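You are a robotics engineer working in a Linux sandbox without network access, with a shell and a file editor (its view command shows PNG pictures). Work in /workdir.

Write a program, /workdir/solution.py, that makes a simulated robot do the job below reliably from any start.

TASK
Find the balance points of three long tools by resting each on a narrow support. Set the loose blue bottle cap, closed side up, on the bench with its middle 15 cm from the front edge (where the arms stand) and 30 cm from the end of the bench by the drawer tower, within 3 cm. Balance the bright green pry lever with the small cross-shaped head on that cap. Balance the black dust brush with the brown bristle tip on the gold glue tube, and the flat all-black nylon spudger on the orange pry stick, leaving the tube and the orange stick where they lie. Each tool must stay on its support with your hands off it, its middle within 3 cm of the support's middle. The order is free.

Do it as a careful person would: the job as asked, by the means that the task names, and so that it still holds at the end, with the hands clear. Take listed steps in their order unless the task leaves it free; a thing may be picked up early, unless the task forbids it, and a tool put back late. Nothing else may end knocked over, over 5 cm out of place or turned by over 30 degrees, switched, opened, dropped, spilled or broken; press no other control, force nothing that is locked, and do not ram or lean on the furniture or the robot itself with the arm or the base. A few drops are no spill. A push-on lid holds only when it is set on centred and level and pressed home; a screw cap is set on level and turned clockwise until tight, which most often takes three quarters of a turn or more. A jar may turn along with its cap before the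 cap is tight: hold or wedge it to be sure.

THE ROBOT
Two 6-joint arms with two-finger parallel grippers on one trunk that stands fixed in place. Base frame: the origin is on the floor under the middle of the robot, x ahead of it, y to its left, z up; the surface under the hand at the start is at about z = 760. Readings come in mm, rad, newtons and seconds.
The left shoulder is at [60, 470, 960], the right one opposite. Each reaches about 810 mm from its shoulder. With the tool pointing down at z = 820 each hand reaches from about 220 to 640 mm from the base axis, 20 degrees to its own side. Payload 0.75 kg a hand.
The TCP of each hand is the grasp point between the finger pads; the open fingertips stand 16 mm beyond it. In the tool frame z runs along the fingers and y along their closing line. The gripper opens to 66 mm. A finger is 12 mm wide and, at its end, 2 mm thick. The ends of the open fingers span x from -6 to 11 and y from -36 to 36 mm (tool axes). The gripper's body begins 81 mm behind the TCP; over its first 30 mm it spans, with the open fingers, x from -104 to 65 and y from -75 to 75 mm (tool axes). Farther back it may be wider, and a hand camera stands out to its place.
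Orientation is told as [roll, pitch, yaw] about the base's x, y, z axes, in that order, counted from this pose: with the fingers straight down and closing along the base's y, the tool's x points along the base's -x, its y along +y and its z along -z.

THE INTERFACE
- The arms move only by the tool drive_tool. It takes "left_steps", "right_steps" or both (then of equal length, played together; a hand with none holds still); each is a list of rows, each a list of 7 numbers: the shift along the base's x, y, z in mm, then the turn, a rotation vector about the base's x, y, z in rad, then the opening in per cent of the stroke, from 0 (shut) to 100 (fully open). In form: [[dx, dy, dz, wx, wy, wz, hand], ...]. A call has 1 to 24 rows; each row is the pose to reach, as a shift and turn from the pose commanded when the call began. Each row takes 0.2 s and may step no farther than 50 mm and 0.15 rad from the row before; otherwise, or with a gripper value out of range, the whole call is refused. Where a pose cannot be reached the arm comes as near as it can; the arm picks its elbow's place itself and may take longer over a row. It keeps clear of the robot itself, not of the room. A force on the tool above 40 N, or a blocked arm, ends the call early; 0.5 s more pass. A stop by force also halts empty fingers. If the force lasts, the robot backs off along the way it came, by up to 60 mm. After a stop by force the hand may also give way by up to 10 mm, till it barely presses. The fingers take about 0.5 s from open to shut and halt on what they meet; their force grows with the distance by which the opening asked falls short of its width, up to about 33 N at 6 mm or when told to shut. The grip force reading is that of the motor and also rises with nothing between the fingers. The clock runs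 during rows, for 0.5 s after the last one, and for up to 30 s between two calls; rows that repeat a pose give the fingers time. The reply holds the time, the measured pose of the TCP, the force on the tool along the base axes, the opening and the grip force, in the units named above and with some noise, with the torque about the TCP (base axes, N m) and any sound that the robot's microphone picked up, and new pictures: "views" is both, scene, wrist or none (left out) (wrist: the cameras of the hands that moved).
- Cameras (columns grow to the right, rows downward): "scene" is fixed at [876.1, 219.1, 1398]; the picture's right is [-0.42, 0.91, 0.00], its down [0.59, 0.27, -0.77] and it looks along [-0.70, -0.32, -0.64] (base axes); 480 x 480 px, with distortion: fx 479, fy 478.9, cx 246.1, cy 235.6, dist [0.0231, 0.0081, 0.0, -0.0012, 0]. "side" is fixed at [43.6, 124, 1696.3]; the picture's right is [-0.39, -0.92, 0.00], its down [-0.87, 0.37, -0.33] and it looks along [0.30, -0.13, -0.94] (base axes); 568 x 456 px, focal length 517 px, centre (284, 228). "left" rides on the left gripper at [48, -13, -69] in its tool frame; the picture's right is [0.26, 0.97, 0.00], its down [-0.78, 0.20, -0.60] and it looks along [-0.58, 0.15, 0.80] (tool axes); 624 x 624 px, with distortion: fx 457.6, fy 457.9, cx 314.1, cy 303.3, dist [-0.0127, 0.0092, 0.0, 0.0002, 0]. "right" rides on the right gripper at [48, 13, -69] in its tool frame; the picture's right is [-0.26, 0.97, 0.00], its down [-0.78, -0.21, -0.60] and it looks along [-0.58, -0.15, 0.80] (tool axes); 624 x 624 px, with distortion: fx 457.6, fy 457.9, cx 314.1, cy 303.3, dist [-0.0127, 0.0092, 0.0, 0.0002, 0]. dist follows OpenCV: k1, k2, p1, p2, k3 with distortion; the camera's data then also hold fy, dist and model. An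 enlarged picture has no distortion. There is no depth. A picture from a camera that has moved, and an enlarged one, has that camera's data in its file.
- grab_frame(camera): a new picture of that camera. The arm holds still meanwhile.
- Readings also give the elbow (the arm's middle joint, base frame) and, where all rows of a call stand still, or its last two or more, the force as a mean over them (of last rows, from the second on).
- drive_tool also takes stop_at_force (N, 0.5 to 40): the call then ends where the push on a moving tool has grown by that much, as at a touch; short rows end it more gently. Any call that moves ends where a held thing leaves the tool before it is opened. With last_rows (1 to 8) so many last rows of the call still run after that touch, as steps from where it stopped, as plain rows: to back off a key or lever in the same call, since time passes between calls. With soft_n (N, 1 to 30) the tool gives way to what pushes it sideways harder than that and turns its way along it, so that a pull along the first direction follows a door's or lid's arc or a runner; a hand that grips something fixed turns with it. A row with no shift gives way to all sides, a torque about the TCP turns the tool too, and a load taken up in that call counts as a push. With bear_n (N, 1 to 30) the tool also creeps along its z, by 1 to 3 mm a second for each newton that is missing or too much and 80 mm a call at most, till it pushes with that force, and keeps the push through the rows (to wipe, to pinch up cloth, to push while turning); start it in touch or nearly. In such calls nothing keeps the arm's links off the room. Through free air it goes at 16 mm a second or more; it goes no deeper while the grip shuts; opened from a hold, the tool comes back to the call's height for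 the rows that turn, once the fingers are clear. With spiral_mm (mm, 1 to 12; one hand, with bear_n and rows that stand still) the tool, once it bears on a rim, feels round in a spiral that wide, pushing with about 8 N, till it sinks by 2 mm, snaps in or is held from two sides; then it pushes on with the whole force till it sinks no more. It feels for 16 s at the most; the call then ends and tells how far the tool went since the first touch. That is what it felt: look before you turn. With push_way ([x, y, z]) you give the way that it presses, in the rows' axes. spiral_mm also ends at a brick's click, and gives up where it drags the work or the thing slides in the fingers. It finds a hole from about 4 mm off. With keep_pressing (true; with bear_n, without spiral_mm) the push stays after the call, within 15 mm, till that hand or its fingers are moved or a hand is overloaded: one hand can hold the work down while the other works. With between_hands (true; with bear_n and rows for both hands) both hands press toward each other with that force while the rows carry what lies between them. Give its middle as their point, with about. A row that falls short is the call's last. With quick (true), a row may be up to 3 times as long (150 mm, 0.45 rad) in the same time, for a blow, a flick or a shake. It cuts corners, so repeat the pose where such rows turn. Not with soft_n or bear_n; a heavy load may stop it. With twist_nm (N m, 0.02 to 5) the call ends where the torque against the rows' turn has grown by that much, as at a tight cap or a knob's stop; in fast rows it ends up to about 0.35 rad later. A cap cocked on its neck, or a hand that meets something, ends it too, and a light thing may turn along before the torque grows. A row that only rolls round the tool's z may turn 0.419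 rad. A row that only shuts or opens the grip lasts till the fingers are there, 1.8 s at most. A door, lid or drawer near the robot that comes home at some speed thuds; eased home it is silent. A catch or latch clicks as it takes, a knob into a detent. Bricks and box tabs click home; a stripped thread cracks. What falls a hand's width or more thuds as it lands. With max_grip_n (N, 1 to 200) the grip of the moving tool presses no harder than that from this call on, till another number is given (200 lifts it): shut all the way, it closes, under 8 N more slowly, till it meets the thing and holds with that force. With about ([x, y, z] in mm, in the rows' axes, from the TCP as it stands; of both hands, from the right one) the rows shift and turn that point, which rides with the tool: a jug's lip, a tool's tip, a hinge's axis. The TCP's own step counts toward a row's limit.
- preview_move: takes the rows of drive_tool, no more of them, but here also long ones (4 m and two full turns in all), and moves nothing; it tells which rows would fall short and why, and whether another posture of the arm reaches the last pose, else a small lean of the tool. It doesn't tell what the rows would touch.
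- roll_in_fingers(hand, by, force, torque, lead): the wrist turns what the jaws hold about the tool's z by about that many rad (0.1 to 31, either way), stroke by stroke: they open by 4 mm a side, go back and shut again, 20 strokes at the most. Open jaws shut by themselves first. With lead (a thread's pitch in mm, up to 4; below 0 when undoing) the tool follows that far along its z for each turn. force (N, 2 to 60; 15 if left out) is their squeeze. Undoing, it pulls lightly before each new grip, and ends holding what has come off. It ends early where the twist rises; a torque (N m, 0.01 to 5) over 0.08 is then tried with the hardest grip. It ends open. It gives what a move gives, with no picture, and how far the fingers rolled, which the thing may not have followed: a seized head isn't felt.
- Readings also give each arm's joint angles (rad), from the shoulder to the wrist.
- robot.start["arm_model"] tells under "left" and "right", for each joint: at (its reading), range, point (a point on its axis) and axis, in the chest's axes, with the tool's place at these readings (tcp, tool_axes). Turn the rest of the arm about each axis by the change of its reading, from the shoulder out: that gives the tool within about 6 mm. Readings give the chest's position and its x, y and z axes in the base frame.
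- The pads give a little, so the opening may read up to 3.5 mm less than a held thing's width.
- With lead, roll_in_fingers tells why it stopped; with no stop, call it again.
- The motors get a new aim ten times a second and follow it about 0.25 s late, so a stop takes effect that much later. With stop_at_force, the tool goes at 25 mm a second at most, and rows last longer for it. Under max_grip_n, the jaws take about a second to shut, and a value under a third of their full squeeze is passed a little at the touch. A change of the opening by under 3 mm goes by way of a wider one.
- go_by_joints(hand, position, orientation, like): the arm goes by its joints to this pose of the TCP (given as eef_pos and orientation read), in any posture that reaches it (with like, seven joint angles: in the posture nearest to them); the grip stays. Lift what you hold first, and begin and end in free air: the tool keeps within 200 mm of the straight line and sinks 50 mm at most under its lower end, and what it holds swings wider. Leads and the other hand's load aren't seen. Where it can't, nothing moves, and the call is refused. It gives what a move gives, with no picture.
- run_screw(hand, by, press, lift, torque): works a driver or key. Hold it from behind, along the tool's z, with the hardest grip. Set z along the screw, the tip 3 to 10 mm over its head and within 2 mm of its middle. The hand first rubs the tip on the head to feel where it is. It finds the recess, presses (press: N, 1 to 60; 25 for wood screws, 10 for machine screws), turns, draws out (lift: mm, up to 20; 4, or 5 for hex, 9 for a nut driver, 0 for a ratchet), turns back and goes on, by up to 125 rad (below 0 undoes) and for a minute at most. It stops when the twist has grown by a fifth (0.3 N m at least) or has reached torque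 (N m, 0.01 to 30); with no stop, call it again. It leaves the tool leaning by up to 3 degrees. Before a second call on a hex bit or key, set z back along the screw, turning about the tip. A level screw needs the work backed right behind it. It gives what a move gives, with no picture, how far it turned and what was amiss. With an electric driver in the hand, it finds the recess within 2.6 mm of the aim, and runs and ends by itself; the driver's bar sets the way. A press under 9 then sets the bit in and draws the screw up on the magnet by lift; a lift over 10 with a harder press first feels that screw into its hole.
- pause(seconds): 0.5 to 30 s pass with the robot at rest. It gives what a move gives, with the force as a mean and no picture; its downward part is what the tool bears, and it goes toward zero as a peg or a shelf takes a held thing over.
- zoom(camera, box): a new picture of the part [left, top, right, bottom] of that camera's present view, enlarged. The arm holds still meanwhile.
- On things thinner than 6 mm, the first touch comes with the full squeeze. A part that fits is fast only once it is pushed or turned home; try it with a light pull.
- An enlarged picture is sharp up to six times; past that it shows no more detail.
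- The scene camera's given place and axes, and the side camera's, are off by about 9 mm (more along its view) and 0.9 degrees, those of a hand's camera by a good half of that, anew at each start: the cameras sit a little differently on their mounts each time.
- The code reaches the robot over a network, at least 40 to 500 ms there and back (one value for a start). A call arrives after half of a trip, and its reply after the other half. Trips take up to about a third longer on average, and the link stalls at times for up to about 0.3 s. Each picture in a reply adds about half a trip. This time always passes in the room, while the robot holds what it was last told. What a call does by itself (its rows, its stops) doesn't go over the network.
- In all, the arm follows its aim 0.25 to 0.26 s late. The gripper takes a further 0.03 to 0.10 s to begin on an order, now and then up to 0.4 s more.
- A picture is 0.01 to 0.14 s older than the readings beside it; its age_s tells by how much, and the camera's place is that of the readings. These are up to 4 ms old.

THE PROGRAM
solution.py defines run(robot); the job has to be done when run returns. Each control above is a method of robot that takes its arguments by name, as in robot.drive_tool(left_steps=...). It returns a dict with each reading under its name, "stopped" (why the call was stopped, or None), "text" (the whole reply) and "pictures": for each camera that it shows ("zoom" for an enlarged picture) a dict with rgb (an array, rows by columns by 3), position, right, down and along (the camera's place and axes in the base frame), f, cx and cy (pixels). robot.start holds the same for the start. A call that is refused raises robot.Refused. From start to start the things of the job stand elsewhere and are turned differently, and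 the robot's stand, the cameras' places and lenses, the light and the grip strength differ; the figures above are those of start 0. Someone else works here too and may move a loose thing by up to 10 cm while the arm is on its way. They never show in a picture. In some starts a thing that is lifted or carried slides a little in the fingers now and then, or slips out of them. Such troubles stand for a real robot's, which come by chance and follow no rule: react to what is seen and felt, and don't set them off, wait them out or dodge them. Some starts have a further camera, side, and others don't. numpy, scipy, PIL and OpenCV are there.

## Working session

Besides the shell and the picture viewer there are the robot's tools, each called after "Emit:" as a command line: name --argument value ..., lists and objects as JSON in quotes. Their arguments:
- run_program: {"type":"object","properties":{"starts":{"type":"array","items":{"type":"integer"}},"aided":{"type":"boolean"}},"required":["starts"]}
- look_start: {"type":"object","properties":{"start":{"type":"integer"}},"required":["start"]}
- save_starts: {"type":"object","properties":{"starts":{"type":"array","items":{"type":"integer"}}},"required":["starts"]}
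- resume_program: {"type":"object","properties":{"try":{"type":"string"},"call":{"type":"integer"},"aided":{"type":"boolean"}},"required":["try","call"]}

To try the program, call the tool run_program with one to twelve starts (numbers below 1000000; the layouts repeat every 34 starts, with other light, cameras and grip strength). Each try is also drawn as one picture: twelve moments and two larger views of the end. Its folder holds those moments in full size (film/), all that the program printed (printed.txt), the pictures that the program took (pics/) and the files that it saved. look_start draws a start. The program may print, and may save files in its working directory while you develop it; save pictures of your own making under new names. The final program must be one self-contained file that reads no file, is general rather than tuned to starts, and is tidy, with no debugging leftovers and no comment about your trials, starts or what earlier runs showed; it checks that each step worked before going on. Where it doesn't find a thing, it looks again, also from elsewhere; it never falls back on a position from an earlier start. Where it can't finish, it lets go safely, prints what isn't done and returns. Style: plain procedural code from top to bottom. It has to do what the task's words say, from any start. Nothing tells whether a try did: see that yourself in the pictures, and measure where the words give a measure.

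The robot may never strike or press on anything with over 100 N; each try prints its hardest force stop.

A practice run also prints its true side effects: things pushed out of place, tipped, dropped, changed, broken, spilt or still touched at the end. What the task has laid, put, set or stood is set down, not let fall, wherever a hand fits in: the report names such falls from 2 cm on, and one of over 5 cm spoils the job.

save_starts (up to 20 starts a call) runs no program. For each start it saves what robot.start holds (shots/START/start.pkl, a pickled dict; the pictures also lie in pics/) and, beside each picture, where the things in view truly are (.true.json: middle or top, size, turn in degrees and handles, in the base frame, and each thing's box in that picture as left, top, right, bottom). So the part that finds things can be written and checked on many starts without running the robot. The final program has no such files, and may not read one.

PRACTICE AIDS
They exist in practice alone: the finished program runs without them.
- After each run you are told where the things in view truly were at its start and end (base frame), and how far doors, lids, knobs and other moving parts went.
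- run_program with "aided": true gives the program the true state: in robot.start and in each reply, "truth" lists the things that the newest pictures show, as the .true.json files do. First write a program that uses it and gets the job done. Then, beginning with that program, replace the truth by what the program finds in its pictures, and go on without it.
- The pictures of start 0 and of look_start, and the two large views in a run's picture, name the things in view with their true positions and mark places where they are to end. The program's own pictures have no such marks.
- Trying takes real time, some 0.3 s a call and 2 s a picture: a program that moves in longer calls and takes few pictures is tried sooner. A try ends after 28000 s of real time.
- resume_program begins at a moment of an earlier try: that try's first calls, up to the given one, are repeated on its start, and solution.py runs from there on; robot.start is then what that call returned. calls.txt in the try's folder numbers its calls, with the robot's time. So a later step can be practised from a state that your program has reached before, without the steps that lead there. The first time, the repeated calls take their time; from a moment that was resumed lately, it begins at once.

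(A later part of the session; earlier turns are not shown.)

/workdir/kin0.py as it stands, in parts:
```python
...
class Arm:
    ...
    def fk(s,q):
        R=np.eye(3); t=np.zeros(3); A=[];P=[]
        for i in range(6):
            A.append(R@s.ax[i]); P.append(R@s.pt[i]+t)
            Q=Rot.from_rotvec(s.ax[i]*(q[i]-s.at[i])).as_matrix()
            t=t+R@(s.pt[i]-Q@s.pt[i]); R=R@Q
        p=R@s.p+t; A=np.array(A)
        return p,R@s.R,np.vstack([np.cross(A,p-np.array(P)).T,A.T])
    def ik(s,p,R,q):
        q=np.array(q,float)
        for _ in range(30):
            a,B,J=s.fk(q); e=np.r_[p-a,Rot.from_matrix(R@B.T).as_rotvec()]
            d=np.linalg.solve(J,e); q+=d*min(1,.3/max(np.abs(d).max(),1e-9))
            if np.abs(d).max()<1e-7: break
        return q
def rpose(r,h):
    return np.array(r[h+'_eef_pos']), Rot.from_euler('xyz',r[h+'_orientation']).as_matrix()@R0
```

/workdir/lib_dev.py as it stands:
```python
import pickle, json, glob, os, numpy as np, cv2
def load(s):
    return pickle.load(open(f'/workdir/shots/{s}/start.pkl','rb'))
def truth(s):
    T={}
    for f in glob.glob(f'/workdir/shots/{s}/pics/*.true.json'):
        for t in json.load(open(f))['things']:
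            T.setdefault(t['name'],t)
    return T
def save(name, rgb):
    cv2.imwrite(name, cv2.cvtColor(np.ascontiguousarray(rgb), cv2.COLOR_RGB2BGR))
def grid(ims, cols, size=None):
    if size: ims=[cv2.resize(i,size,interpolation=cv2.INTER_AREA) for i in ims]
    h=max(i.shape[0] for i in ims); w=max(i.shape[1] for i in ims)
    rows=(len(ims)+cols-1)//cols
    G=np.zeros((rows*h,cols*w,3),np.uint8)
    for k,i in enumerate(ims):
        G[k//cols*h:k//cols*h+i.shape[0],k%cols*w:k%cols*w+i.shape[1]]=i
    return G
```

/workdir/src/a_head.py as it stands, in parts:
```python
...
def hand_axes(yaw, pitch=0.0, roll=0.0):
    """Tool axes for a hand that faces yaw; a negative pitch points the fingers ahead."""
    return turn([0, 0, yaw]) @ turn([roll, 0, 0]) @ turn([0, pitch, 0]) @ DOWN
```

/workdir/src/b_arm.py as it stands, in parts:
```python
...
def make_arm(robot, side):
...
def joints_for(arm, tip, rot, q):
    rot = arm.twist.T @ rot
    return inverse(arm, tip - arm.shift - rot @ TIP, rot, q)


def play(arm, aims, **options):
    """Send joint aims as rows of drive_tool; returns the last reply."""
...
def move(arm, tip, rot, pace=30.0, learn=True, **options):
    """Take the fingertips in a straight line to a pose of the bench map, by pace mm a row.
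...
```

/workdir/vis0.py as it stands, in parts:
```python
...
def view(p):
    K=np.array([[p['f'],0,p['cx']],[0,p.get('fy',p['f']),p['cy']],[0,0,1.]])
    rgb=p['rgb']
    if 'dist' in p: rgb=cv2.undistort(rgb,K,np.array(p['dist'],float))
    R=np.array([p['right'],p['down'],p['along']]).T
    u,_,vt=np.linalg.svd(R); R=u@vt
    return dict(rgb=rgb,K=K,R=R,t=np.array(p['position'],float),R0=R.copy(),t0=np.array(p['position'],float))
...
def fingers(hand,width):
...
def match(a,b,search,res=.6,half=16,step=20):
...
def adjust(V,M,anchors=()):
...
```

```bash
cd /workdir
cat > t4.py <<'E'
from lib_dev import *
from kin0 import *
np.set_printoptions(precision=2,suppress=True,linewidth=200,floatmode='fixed')
L=pickle.load(open('runs/004_start1/log.pkl','rb'))
h='right'; A=Arm(L[0][3],h)
p,R=rpose(L[0][3],h); qc=A.at.copy()
E=[];T=[];Q=[];QJ=[];QC=[]
for n,(tag,name,a,r) in enumerate(L[1:]):
    if r['stopped']: break
    if name=='drive_tool':
        d=np.array(a[h+'_steps'][-1]); p=p+d[:3]; R=Rot.from_rotvec(d[3:6]).as_matrix()@R
    qc=A.ik(p,R,qc); pm,Rm=rpose(r,h); q=A.ik(pm,Rm,qc)
    J=A.fk(q)[2]; J[:3]/=1000
    E.append(qc-q); T.append(J.T@np.r_[r[h+'_wrist_force'],r[h+'_ft_torque']]); Q.append(q); QJ.append(np.array(r[h+'_joint angles'])[A.k]); QC.append(qc)
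E,T,Q,QJ,QC=map(np.array,(E,T,Q,QJ,QC))
for j in range(6):
    c=np.polyfit(E[:,j],T[:,j],1); c2=np.polyfit((QC-QJ)[:,j],T[:,j],1)
    print(j,c,np.std(T[:,j]-np.polyval(c,E[:,j]))/abs(c[0])*1000,'| joint read',c2,np.std(T[:,j]-np.polyval(c2,(QC-QJ)[:,j]))/abs(c2[0])*1000, 'q-qj',(Q-QJ)[:,j].mean()*1000,(Q-QJ)[:,j].std()*1000)
for i in range(3,52): print(((QC[i]-QC[i-1])*1000)[[1,2,4]],((QJ[i]-QJ[i-1])*1000)[[1,2,4]],((QC-QJ)[i]*1000)[[1,2,4]],T[i][[1,2,4]])
E
python3 t4.py | sed 's/  */ /g'
```

```text
0 [-83.95 0.02] 3.196257757126119 | joint read [-82.57 0.04] 3.296412077502596 q-qj 0.2769674820101599 0.6386412627250826
1 [-77.41 0.67] 25.401496235191047 | joint read [-77.58 0.68] 25.359029757045032 q-qj 0.057732801175753586 0.7018886825663546
2 [-449.38 -7.11] 3.6287680478732502 | joint read [-461.62 -7.25] 3.3468589007343663 q-qj 0.10670668647597072 0.9858263759769854
3 [6.74 0.04] 20.219942726821344 | joint read [5.44 0.04] 25.11091125902693 q-qj 0.04677872632454644 0.8960815177464685
4 [148.17 -0.55] 11.680432629205676 | joint read [152.96 -0.55] 11.227552947540541 q-qj -0.11360475836371908 1.088262596265504
5 [-2.48 0.01] 14.88912173800642 | joint read [-2.33 0.01] 15.949001253625704 q-qj 0.039116582559274936 1.1996386822495837
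[-6.02 -2.38 8.40] [-3.00 5.00 -5.00] [-11.36 -20.53 8.92] [ 2.19 -1.50 -2.11]
[-5.95 -2.48 8.43] [-5.00 0.00 9.00] [-12.31 -23.01 8.35] [ 3.01 0.05 -1.45]
[-5.89 -2.57 8.46] [-6.00 0.00 10.00] [-12.20 -25.58 6.81] [ 3.41 1.53 -0.66]
[-5.82 -2.67 8.49] [-3.00 -4.00 9.00] [-15.01 -24.25 6.30] [ 3.85 2.69 -0.10]
[-5.75 -2.77 8.52] [-7.00 -5.00 10.00] [-13.76 -22.02 4.82] [ 4.06 2.80 -0.09]
[-5.68 -2.87 8.55] [-7.00 0.00 7.00] [-12.44 -24.89 6.36] [ 4.01 2.81 -0.08]
[-5.61 -2.96 8.57] [-3.00 -5.00 11.00] [-15.05 -22.85 3.94] [ 4.05 2.77 -0.15]
[-5.54 -3.06 8.60] [-4.00 -5.00 8.00] [-16.59 -20.92 4.54] [ 3.68 2.45 -0.19]
[ 5.54 3.06 -8.60] [-2.00 -2.00 -1.00] [ -9.05 -15.85 -3.06] [ 2.22 0.35 -0.39]
[ 5.61 2.96 -8.57] [ 0.00 0.00 -7.00] [ -3.44 -12.89 -4.64] [ 1.04 -0.37 -0.37]
[ 5.68 2.87 -8.55] [ 0.00 0.00 -9.00] [ 2.24 -10.02 -4.18] [-0.18 -1.72 -0.75]
[ 5.75 2.77 -8.52] [ 0.00 2.00 -11.00] [ 7.99 -9.25 -1.70] [-1.23 -3.69 -1.61]
[ 5.82 2.67 -8.49] [ 0.00 0.00 -7.00] [13.80 -6.58 -3.19] [-1.06 -1.52 -0.26]
[ 5.89 2.57 -8.46] [ 0.00 0.00 -8.00] [19.69 -4.01 -3.65] [-2.36 -2.34 -0.32]
[ 5.95 2.48 -8.43] [ 2.00 5.00 -9.00] [23.64 -6.53 -3.08] [-2.44 -2.30 -0.22]
[ 6.02 2.38 -8.40] [ 4.00 3.00 -9.00] [25.66 -7.15 -2.47] [-3.06 -2.68 -0.23]
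[ 6.09 2.28 -8.37] [ 7.00 2.00 -7.00] [24.75 -6.87 -3.84] [-2.82 -2.85 -0.46]
[ 6.15 2.18 -8.33] [ 7.00 4.00 -8.00] [23.90 -8.69 -4.17] [-2.21 -2.08 -0.19]
[ 6.22 2.08 -8.30] [ 6.00 3.00 -11.00] [24.12 -9.61 -1.47] [-2.96 -2.71 -0.36]
[ 6.28 1.99 -8.27] [ 7.00 0.00 -9.00] [23.40 -7.62 -0.74] [-2.50 -2.06 -0.13]
[-6.28 -1.99 8.27] [2.00 0.00 0.00] [15.12 -9.61 7.53] [-1.55 -2.50 -1.33]
[-6.22 -2.08 8.30] [0.00 2.00 7.00] [ 8.90 -13.69 8.83] [-0.73 -2.55 -1.66]
[-6.15 -2.18 8.33] [ 0.00 0.00 11.00] [ 2.75 -15.87 6.16] [ 1.03 0.27 -0.52]
[-6.09 -2.28 8.37] [0.00 0.00 7.00] [ -3.34 -18.15 7.53] [ 1.76 0.60 -0.58]
[ 6.20 -10.62 4.39] [ 0.00 -4.00 5.00] [ 2.86 -24.77 6.91] [2.77 3.96 1.18]
[ 6.24 -10.71 4.44] [ 0.00 -12.00 4.00] [ 9.10 -23.48 7.35] [2.47 4.82 1.86]
[ 6.28 -10.80 4.49] [ 0.00 -10.00 3.00] [ 15.38 -24.28 8.85] [1.61 4.85 2.24]
[ 6.31 -10.89 4.55] [ 0.00 -13.00 5.00] [ 21.69 -22.18 8.40] [1.23 5.55 2.84]
[ 6.35 -10.99 4.60] [ 5.00 -10.00 5.00] [ 23.05 -23.16 8.00] [1.45 5.81 2.95]
[ 6.39 -11.08 4.66] [ 9.00 -12.00 6.00] [ 20.44 -22.24 6.66] [1.02 5.88 3.17]
[ 6.43 -11.18 4.71] [ 5.00 -9.00 3.00] [ 21.87 -24.42 8.37] [1.36 5.89 3.06]
[ 6.48 -11.28 4.77] [ 6.00 -12.00 7.00] [ 22.35 -23.70 6.15] [0.99 5.58 3.02]
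[-6.48 11.28 -4.77] [1.00 0.00 0.00] [ 14.87 -12.42 1.37] [-1.40 -1.45 -0.21]
[-6.43 11.18 -4.71] [ 0.00 5.00 -2.00] [ 8.44 -6.24 -1.34] [-1.76 -3.78 -1.54]
[-6.39 11.08 -4.66] [ 0.00 10.00 -5.00] [ 2.05 -5.16 -1.00] [-1.57 -4.12 -1.82]
[-6.35 10.99 -4.60] [-1.00 13.00 -5.00] [-3.31 -7.18 -0.60] [-0.85 -4.31 -2.22]
[-6.31 10.89 -4.55] [ 0.00 8.00 -2.00] [-9.62 -4.28 -3.15] [-0.50 -5.16 -2.97]
[-6.28 10.80 -4.49] [ 0.00 11.00 -3.00] [-15.90 -4.48 -4.65] [ 0.08 -5.09 -3.10]
[-6.24 10.71 -4.44] [-4.00 10.00 -5.00] [-18.14 -3.77 -4.09] [-0.04 -5.53 -3.30]
[-6.20 10.62 -4.39] [-7.00 11.00 -6.00] [-17.34 -4.15 -2.47] [-0.09 -5.48 -3.22]
[-6.16 10.53 -4.34] [-7.00 12.00 -7.00] [-16.50 -5.62 0.19] [ 0.12 -5.17 -3.10]
[-6.13 10.44 -4.28] [-5.00 10.00 -3.00] [-17.63 -5.18 -1.09] [ 0.27 -5.30 -3.21]
[-6.09 10.35 -4.23] [-9.00 13.00 -4.00] [-14.72 -7.83 -1.33] [-0.10 -5.33 -3.10]
[-6.06 10.27 -4.18] [-3.00 7.00 -3.00] [-17.78 -4.56 -2.51] [ 0.19 -5.19 -3.08]
[ 6.06 -10.27 4.18] [-2.00 1.00 0.00] [ -9.72 -15.83 1.67] [ 2.51 -0.19 -1.23]
[ 6.09 -10.35 4.23] [ 0.00 -1.00 0.00] [ -3.63 -25.18 5.91] [2.99 3.29 0.73]
[ 6.13 -10.44 4.28] [ 0.00 -11.00 2.00] [ 2.50 -24.62 8.19] [2.94 4.21 1.25]
[ 6.16 -10.53 4.34] [ 0.00 -9.00 3.00] [ 8.66 -26.15 9.53] [2.39 4.54 1.72]
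[ 4.71 -8.07 3.39] [ 0.00 -8.00 4.00] [ 13.38 -26.22 8.92] [1.71 4.37 1.87]
```

```bash
cd /workdir; cat > src/z_id.py <<'E'
import pickle
def run(robot):
    LOG=[]
    L,R=make_arm(robot,'left'),make_arm(robot,'right')
    rng=np.random.default_rng(1)
    move(R,np.array([340.,-300,985]),hand_axes(0))
    arm=L
    def rec(tag,aim,r): LOG.append((tag,np.array(aim),arm.q.copy(),arm.pos.copy(),r['time_s'],r['stopped'],arm.force.copy()))
    band=np.array([3,19,9,3.5,4.5,3.5])*1e-3
    for c in ((350,150,830),(300,250,830),(430,100,830)):
        q=joints_for(arm,np.array(c,float),hand_axes(0),arm.q); q0=arm.q
        r=play(arm,[q0+(q-q0)*k/14 for k in range(1,15)]); rec('far',q,r)
        r=play(arm,[q]); rec('wait',q,r)
        for k in range(10):
            d=rng.normal(size=3)*(12 if k%2 else 3)
            q1=joints_for(arm,np.array(c)+d,hand_axes(0),arm.q); q0=arm.q
            lead=band*np.sign(q1-q0)
            r=play(arm,[q0+lead,(q0+q1)/2+lead,q1+lead,q1+lead]); rec('lead',q1+lead,r)
            if k%3==0: r=play(arm,[q1+lead]*10); rec('hold',q1+lead,r)
            r=play(arm,[q1]); rec('relax',q1,r)
            if k%3==1: r=play(arm,[q1]*15); rec('rest',q1,r)
    pickle.dump(LOG,open('log.pkl','wb'))
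E
cat src/a_head.py src/b_arm.py src/z_id.py > solution.py
cat > t5.py <<'E'
from lib_dev import *
from vis0 import *
from kin0 import *
import io,contextlib
np.set_printoptions(precision=2,suppress=True,linewidth=200,floatmode='fixed')
L=pickle.load(open('runs/004_start1/log.pkl','rb'))
V=[]
for t,n,a,r in L[1:]:
    if 'right' in r.get('pictures',{}):
        v=view(r['pictures']['right']); v['free']=fingers('right',66); v['r']=r; v['tag']=t
        if r['right_grip_width']<40: v['free'][200:]=0
        V.append(v)
with contextlib.redirect_stdout(io.StringIO()):
  for search in (12,2):
    M=[]
    for i in range(len(V)):
        for j in range(i):
            if j>3 and i-j>2: continue
            pa,pb,sc=match(V[i],V[j],search,step=14)
            if len(pa)>=12: M.append((i,j,pa,pb))
    x=adjust(V,M)
tip=np.array([0,0,16.]); 
for v in V:
    p,R=rpose(v['r'],'right'); Rc=Rot.from_euler('xyz',[-36.68,0,104.77],degrees=True).as_matrix(); c=Rc.T@(tip-[48,13,-70.6])
    tv=v['t']+v['R']@c; tc=v['t0']+v['R0']@c; tr=p+R@tip
    print(v['tag'],tv,'vis-cam',tv-tc,'vis-tcp',tv-tr,Rot.from_matrix(v['R']@v['R0'].T).as_rotvec()*1000,v['r']['right_wrist_force'][2])
E
python3 t5.py | sed 's/  */ /g'
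```

```text
move [ 378.09 -254.94 943.20] vis-cam [ 3.23 -4.52 1.51] vis-tcp [ 3.25 -5.11 1.59] [-46.49 -38.50 -17.63] 2.9
move [ 377.70 -205.32 888.18] vis-cam [ 2.71 -2.88 1.52] vis-tcp [ 3.09 -3.35 1.59] [-36.31 -39.34 -13.47] 6.6
move [ 376.89 -234.50 810.47] vis-cam [ 1.44 -1.55 1.83] vis-tcp [ 2.37 -2.30 1.86] [-22.66 -37.57 -1.18] -5.6
move [ 384.42 -228.55 807.81] vis-cam [ 1.53 -1.19 1.85] vis-tcp [ 1.97 -1.69 1.91] [-20.69 -38.27 -0.55] 6.9
down [ 384.71 -228.94 804.47] vis-cam [ 1.61 -1.44 1.56] vis-tcp [ 2.32 -2.02 1.57] [-19.66 -30.88 -0.59] 6.5
down [ 385.61 -228.74 800.26] vis-cam [ 1.79 -1.22 1.40] vis-tcp [ 2.39 -1.93 1.46] [-16.75 -22.76 -0.55] 6.9
down [ 385.36 -229.46 794.50] vis-cam [ 1.76 -1.34 1.04] vis-tcp [ 2.57 -1.85 1.19] [-15.62 -16.17 0.51] 6.0
down [ 385.22 -229.38 789.48] vis-cam [ 1.83 -1.11 1.29] vis-tcp [ 2.39 -1.78 1.08] [-14.86 -17.47 0.97] 6.4
down [ 384.77 -229.71 782.67] vis-cam [ 1.83 -1.03 0.89] vis-tcp [ 2.51 -1.57 0.77] [-11.60 -10.61 2.74] 6.2
down [ 385.36 -229.49 778.73] vis-cam [ 1.82 -1.42 0.16] vis-tcp [ 2.44 -1.78 0.52] [-8.06 9.98 2.99] 6.5
down [ 383.69 -228.38 773.00] vis-cam [0.00 0.00 0.00] vis-tcp [ 0.76 -0.47 0.29] [0.00 0.00 0.00] 5.9
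down [ 383.38 -228.23 767.24] vis-cam [0.00 0.00 0.00] vis-tcp [ 0.79 -0.52 0.14] [0.00 0.00 0.00] 6.3
down [ 383.03 -228.52 763.72] vis-cam [0.00 0.00 0.00] vis-tcp [ 0.54 -0.61 0.12] [0.00 0.00 0.00] 5.4
down [ 383.42 -228.24 761.15] vis-cam [0.00 0.00 0.00] vis-tcp [ 0.60 -0.37 0.05] [0.00 0.00 0.00] 14.8
down [ 383.50 -228.17 761.09] vis-cam [0.00 0.00 0.00] vis-tcp [ 0.58 -0.30 -0.01] [0.00 0.00 0.00] 24.5
down [ 383.69 -228.20 761.03] vis-cam [0.00 0.00 0.00] vis-tcp [ 0.63 -0.36 0.03] [0.00 0.00 0.00] 37.3
up [ 383.21 -228.39 761.24] vis-cam [0.00 0.00 0.00] vis-tcp [ 0.59 -0.32 0.04] [0.00 0.00 0.00] -2.5
up [ 380.85 -230.05 761.40] vis-cam [0.00 0.00 0.00] vis-tcp [ 0.44 -0.43 -0.10] [0.00 0.00 0.00] -7.8
up [ 379.08 -231.50 762.15] vis-cam [0.00 0.00 0.00] vis-tcp [ 0.59 -0.26 0.45] [0.00 0.00 0.00] -10.3
up [ 380.45 -232.86 766.38] vis-cam [ 1.40 -1.12 0.13] vis-tcp [ 2.06 -1.53 0.38] [-9.93 8.40 6.41] -10.7
up [ 380.24 -233.15 771.68] vis-cam [ 1.40 -1.46 0.49] vis-tcp [ 1.88 -1.92 0.58] [-11.94 -14.62 4.01] -11.6
up [ 380.58 -233.19 776.41] vis-cam [ 1.71 -1.51 0.51] vis-tcp [ 2.23 -1.95 0.51] [-13.50 -6.35 3.22] -10.3
up [ 380.05 -233.36 781.49] vis-cam [ 1.34 -1.41 1.11] vis-tcp [ 2.20 -2.21 1.29] [-16.02 -34.17 2.83] -9.1
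```

Emit:
run_program --starts '[7]'

```text
start 7: the program ran to its end; ended at 155 s after 88 calls; force stops 0; side effects: none; picture: runs/007_start7/film.png
truly, at the start (base frame, mm): bottle cap middle [470.0, -210.0, 768.0], turned -90.0 degrees; repair bench top [410.0, 310.0, 760.0], turned -90.0 degrees; pry lever middle [394.0, -266.0, 762.0], turned -90.0 degrees; dust brush middle [353.0, 126.0, 764.0], turned -90.0 degrees; glue tube middle [391.0, -93.0, 769.0], turned 0.0 degrees; nylon spudger middle [265.0, 105.0, 762.0], turned -90.0 degrees; pry stick middle [243.0, 215.0, 761.0], turned 108.0 degrees; glue cap middle [391.0, -52.0, 769.0], turned 0.0 degrees; screw dish middle [515.0, 75.0, 767.0], turned -90.0 degrees; charger switch middle [564.0, -216.0, 783.0], turned to -12.0 degrees (shut -12.0, open 12.0); water bottle middle [521.0, -444.0, 844.0], turned 143.0 degrees; screen cloth middle [569.0, -327.0, 763.0], its own corners [[496.0, -268.0, 763.0], [511.0, -395.0, 765.0], [639.0, -385.0, 763.0], [623.0, -258.0, 763.0]], 100% lying open; temperature dial middle [613.0, -28.0, 790.0], turned to 0.0 degrees (shut 0.0, open 120.0); warming plate switch middle [622.0, -65.0, 791.0], turned to -12.0 degrees (shut -12.0, open 12.0); battery charger middle [640.0, -190.0, 787.0], turned -93.0 degrees; battery clip middle [672.0, -192.0, 813.0], turned to -0.0 degrees (shut 0.0, open 100.0)
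truly, at the end (base frame, mm): bottle cap middle [470.0, -210.0, 768.0], turned -90.0 degrees; repair bench top [410.0, 310.0, 760.0], turned -90.0 degrees; pry lever middle [394.0, -266.0, 762.0], turned -90.0 degrees; dust brush middle [353.0, 126.0, 764.0], turned -90.0 degrees; glue tube middle [391.0, -93.0, 769.0], turned 0.0 degrees; nylon spudger middle [265.0, 105.0, 762.0], turned -90.0 degrees; pry stick middle [243.0, 215.0, 761.0], turned 108.0 degrees; screw dish middle [515.0, 75.0, 767.0], turned -90.0 degrees; glue cap middle [391.0, -52.0, 769.0], turned 0.0 degrees; temperature dial middle [613.0, -28.0, 790.0], turned to 0.0 degrees (shut 0.0, open 120.0); warming plate switch middle [622.0, -65.0, 791.0], turned to -12.0 degrees (shut -12.0, open 12.0); water bottle middle [521.0, -444.0, 844.0], turned 143.0 degrees; charger switch middle [564.0, -216.0, 783.0], turned to -12.0 degrees (shut -12.0, open 12.0); warming plate middle [730.0, -10.0, 795.0], turned -88.0 degrees; screen cloth middle [569.0, -327.0, 763.0], its own corners [[496.0, -268.0, 763.0], [511.0, -395.0, 765.0], [639.0, -385.0, 763.0], [623.0, -258.0, 763.0]], 100% lying open; battery charger middle [640.0, -190.0, 787.0], turned -93.0 degrees
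truly, parts that move: charger switch turns from -12 (shut) to 12 (open) degrees: -12 at the start, -12 to -12 on the way, -12 at the end; temperature dial turns from 0 (shut) to 120 (open) degrees: 0 at the start, 0 to 0 on the way, 0 at the end; warming plate switch turns from -12 (shut) to 12 (open) degrees: -12 at the start, -12 to -12 on the way, -12 at the end; battery clip turns from 0 (shut) to 100 (open) degrees: -0 at the start, -0 to -0 on the way, -0 at the end
```

```bash
cd /workdir; cat > t6.py <<'E'
import pickle,numpy as np
np.set_printoptions(precision=0,suppress=True,linewidth=200,floatmode='fixed')
L=pickle.load(open('runs/007_start7/log.pkl','rb'))
qp=L[0][2];pp=L[0][3]
for tag,aim,q,p,t,st,F in L[:62]:
    print(tag,'dq',((q-qp)*1000).round().astype(int),'e',((aim-q)*1000).round().astype(int),'dp',(p-pp).round(1).tolist(),st or '')
    qp=q;pp=p
E
python3 t6.py | sed 's/  */ /g'
```

```text
far dq [0 0 0 0 0 0] e [ -4 -11 -1 -5 -10 2] dp [0.0, 0.0, 0.0] 
wait dq [ 1 0 4 -2 -5 2] e [ -5 -11 -6 -3 -4 0] dp [-0.4, 0.3, -0.9] 
lead dq [-11 -28 3 -3 -11 -6] e [ -3 -7 -13 -4 2 -3] dp [6.7, 0.1, 11.2] 
hold dq [-1 -1 1 1 0 -1] e [ -2 -6 -14 -4 3 -1] dp [0.1, 0.3, 0.3] 
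relax dq [ 0 0 2 1 1 -2] e [ 1 13 -7 -2 6 4] dp [-0.7, 0.6, -0.6] 
lead dq [ 13 -57 86 0 -21 15] e [ 7 -5 -8 -6 2 8] dp [-18.3, 11.8, 2.0] 
relax dq [ 0 0 0 2 4 -3] e [ 3 14 -17 -4 3 8] dp [-0.9, 0.4, -0.1] 
rest dq [-1 0 -2 1 1 1] e [ 4 14 -15 -5 2 7] dp [0.4, -0.3, 0.4] 
lead dq [-10 58 -72 -4 18 -14] e [ 0 27 -23 -5 7 6] dp [14.5, -8.9, -6.2] 
relax dq [ 0 0 -1 -1 2 1] e [ 3 7 -13 0 1 9] dp [0.1, 0.0, 0.2] 
lead dq [ -7 4 -25 1 20 0] e [ 1 25 -23 -4 9 6] dp [5.3, -1.4, 4.6] 
hold dq [ 0 1 -3 0 2 0] e [ 1 24 -20 -4 7 6] dp [0.4, -0.4, 0.3] 
relax dq [0 0 0 0 0 1] e [ 4 5 -11 -1 2 1] dp [0.0, 0.0, 0.0] 
lead dq [ 13 6 24 1 -23 12] e [ 5 23 -3 -6 -7 5] dp [-7.7, -0.4, -8.9] 
relax dq [ 0 -1 2 1 -6 -1] e [ 1 4 -14 -4 3 2] dp [0.1, -0.6, -0.2] 
rest dq [0 0 0 0 1 0] e [ 1 5 -14 -4 2 2] dp [0.0, 0.0, 0.2] 
lead dq [-19 16 -24 -1 3 -19] e [ 0 26 -23 -6 9 -1] dp [10.5, 1.1, -1.0] 
relax dq [0 0 0 0 0 0] e [ 3 7 -14 -3 5 3] dp [0.0, 0.0, 0.0] 
lead dq [ 21 -24 20 0 10 21] e [ 3 -9 -3 -6 -2 3] dp [-11.1, -1.2, 5.3] 
hold dq [ 3 -3 5 -5 -1 3] e [ 1 -6 -8 -1 -1 0] dp [-1.2, 0.8, -0.2] 
relax dq [-1 -1 0 3 -4 -3] e [ -1 13 -17 0 -2 -1] dp [0.5, -0.6, 0.2] 
lead dq [-29 -57 43 2 17 -32] e [ 0 -5 -5 -5 -4 3] dp [-0.1, 17.5, 13.1] 
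relax dq [ 1 -1 1 0 -7 1] e [ 2 15 -15 -2 -1 5] dp [0.5, -1.2, 0.0] 
rest dq [1 0 0 0 0 1] e [ 1 15 -15 -2 -1 4] dp [-0.2, -0.3, 0.0] 
lead dq [ 44 55 -39 -1 -15 47] e [ 2 35 -30 -4 -3 2] dp [-6.1, -20.5, -13.3] 
relax dq [ 0 1 -2 0 1 0] e [ -1 16 -19 0 1 -1] dp [0.2, -0.3, 0.2] 
lead dq [-20 -16 2 -1 4 -20] e [ -2 -4 -14 -3 2 -3] dp [6.6, 5.6, 6.3] 
hold dq [ 0 0 -2 0 2 0] e [ -2 -4 -12 -3 -1 -3] dp [0.2, -0.2, 0.6] 
relax dq [ 0 -1 6 4 -4 0] e [ 1 16 -9 -4 -1 1] dp [-1.3, 0.4, -1.0] 
far dq [ -95 -252 418 3 -154 -100] e [ -1 7 -1 -6 -11 3] dp [-45.9, 96.6, -5.2] 
wait dq [-1 -1 2 2 -2 -4] e [-1 8 -3 -8 -9 7] dp [-0.3, 0.1, -0.1] 
lead dq [-14 19 -25 -1 1 -4] e [ 4 29 -13 -11 -10 9] dp [8.8, -1.8, -0.7] 
hold dq [ 0 1 -2 -1 -1 0] e [ 5 27 -11 -10 -9 9] dp [0.6, -0.2, -0.1] 
relax dq [ 2 -1 1 0 0 -2] e [ 6 9 -4 -7 -4 7] dp [-0.7, -0.2, 0.0] 
lead dq [-60 -1 -32 2 40 -64] e [ 3 26 -16 -13 -1 8] dp [16.3, 11.9, 7.5] 
relax dq [ 0 0 0 -2 -1 1] e [ 5 7 -6 -8 -5 10] dp [0.4, -0.1, 0.1] 
rest dq [ 0 -1 1 0 0 0] e [ 5 8 -7 -8 -5 10] dp [-0.2, 0.1, 0.1] 
lead dq [ 82 -27 55 1 -36 81] e [ 6 3 -2 -12 -13 12] dp [-26.8, -12.8, -3.6] 
relax dq [ 2 0 0 -2 -2 3] e [ 2 22 -11 -7 -7 6] dp [0.0, -0.3, 0.0] 
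lead dq [ 13 48 -23 0 -25 15] e [ 7 37 -23 -10 -4 10] dp [3.4, -9.0, -10.5] 
hold dq [ 0 0 -2 0 -1 0] e [ 7 37 -21 -10 -2 10] dp [0.7, -0.7, 0.3] 
relax dq [ 0 0 -1 0 3 0] e [ 4 18 -11 -7 -1 7] dp [-0.3, 0.2, 0.1] 
lead dq [-23 -46 27 1 24 -26] e [ 2 2 0 -11 -6 6] dp [-2.1, 12.4, 9.3] 
relax dq [ 2 0 0 1 -2 -1] e [ 3 22 -9 -9 -9 11] dp [-0.2, -0.7, 0.1] 
rest dq [ 0 0 -1 0 1 0] e [ 3 21 -9 -9 -9 11] dp [0.1, -0.2, 0.1] 
lead dq [-13 14 18 0 -25 -8] e [ 3 37 -7 -12 -10 12] dp [0.0, 5.8, -8.4] 
relax dq [-1 -1 -4 2 3 -2] e [ 7 19 -13 -10 -9 11] dp [0.7, -0.7, 1.0] 
lead dq [ -1 -24 -10 0 21 -1] e [ 4 4 -15 -14 -3 9] dp [1.9, -1.3, 9.8] 
hold dq [-1 -1 -2 1 1 -2] e [ 6 5 -13 -15 -4 11] dp [0.8, -0.3, 0.8] 
relax dq [ 0 -1 1 -5 -2 0] e [ 2 25 -5 -6 -7 8] dp [0.5, 0.5, 0.1] 
lead dq [ 9 1 64 -1 -40 13] e [ 6 27 -4 -9 -11 8] dp [-15.2, 9.9, -14.2] 
relax dq [ 0 -1 1 4 -1 -5] e [ 3 9 -14 -9 -6 9] dp [-0.4, -0.5, 0.1] 
rest dq [ 0 -1 -2 0 0 0] e [ 3 10 -12 -9 -6 9] dp [0.7, -0.7, 0.7] 
lead dq [ 0 22 -78 0 49 2] e [ 7 30 -17 -13 1 12] dp [14.2, -13.0, 10.0] 
relax dq [-1 1 -3 2 6 -4] e [ 5 11 -6 -11 -9 12] dp [-0.2, 0.2, 0.3] 
lead dq [ 33 28 -11 -1 -21 36] e [ 6 33 -20 -13 -7 11] dp [-3.3, -11.6, -6.6] 
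hold dq [-1 1 -1 1 -2 -1] e [ 7 32 -19 -14 -5 13] dp [0.6, -0.5, -0.1] 
relax dq [ 1 0 0 -1 2 1] e [ 3 13 -10 -10 -3 8] dp [-0.4, 0.3, 0.1] 
far dq [ 7 516 -894 -1 373 11] e [ 6 25 -34 -8 14 7] dp [130.6, -132.5, 5.0] 
wait dq [ 0 2 -3 0 1 0] e [ 6 23 -31 -8 13 7] dp [0.2, -0.4, -0.1] 
lead dq [ 2 21 -2 -5 -4 5] e [ 6 23 -31 -7 13 4] dp [-0.7, 0.6, -10.3] 
hold dq [ 1 0 -2 -2 0 2] e [ 5 23 -30 -5 13 3] dp [0.2, -0.5, 0.2] 
```

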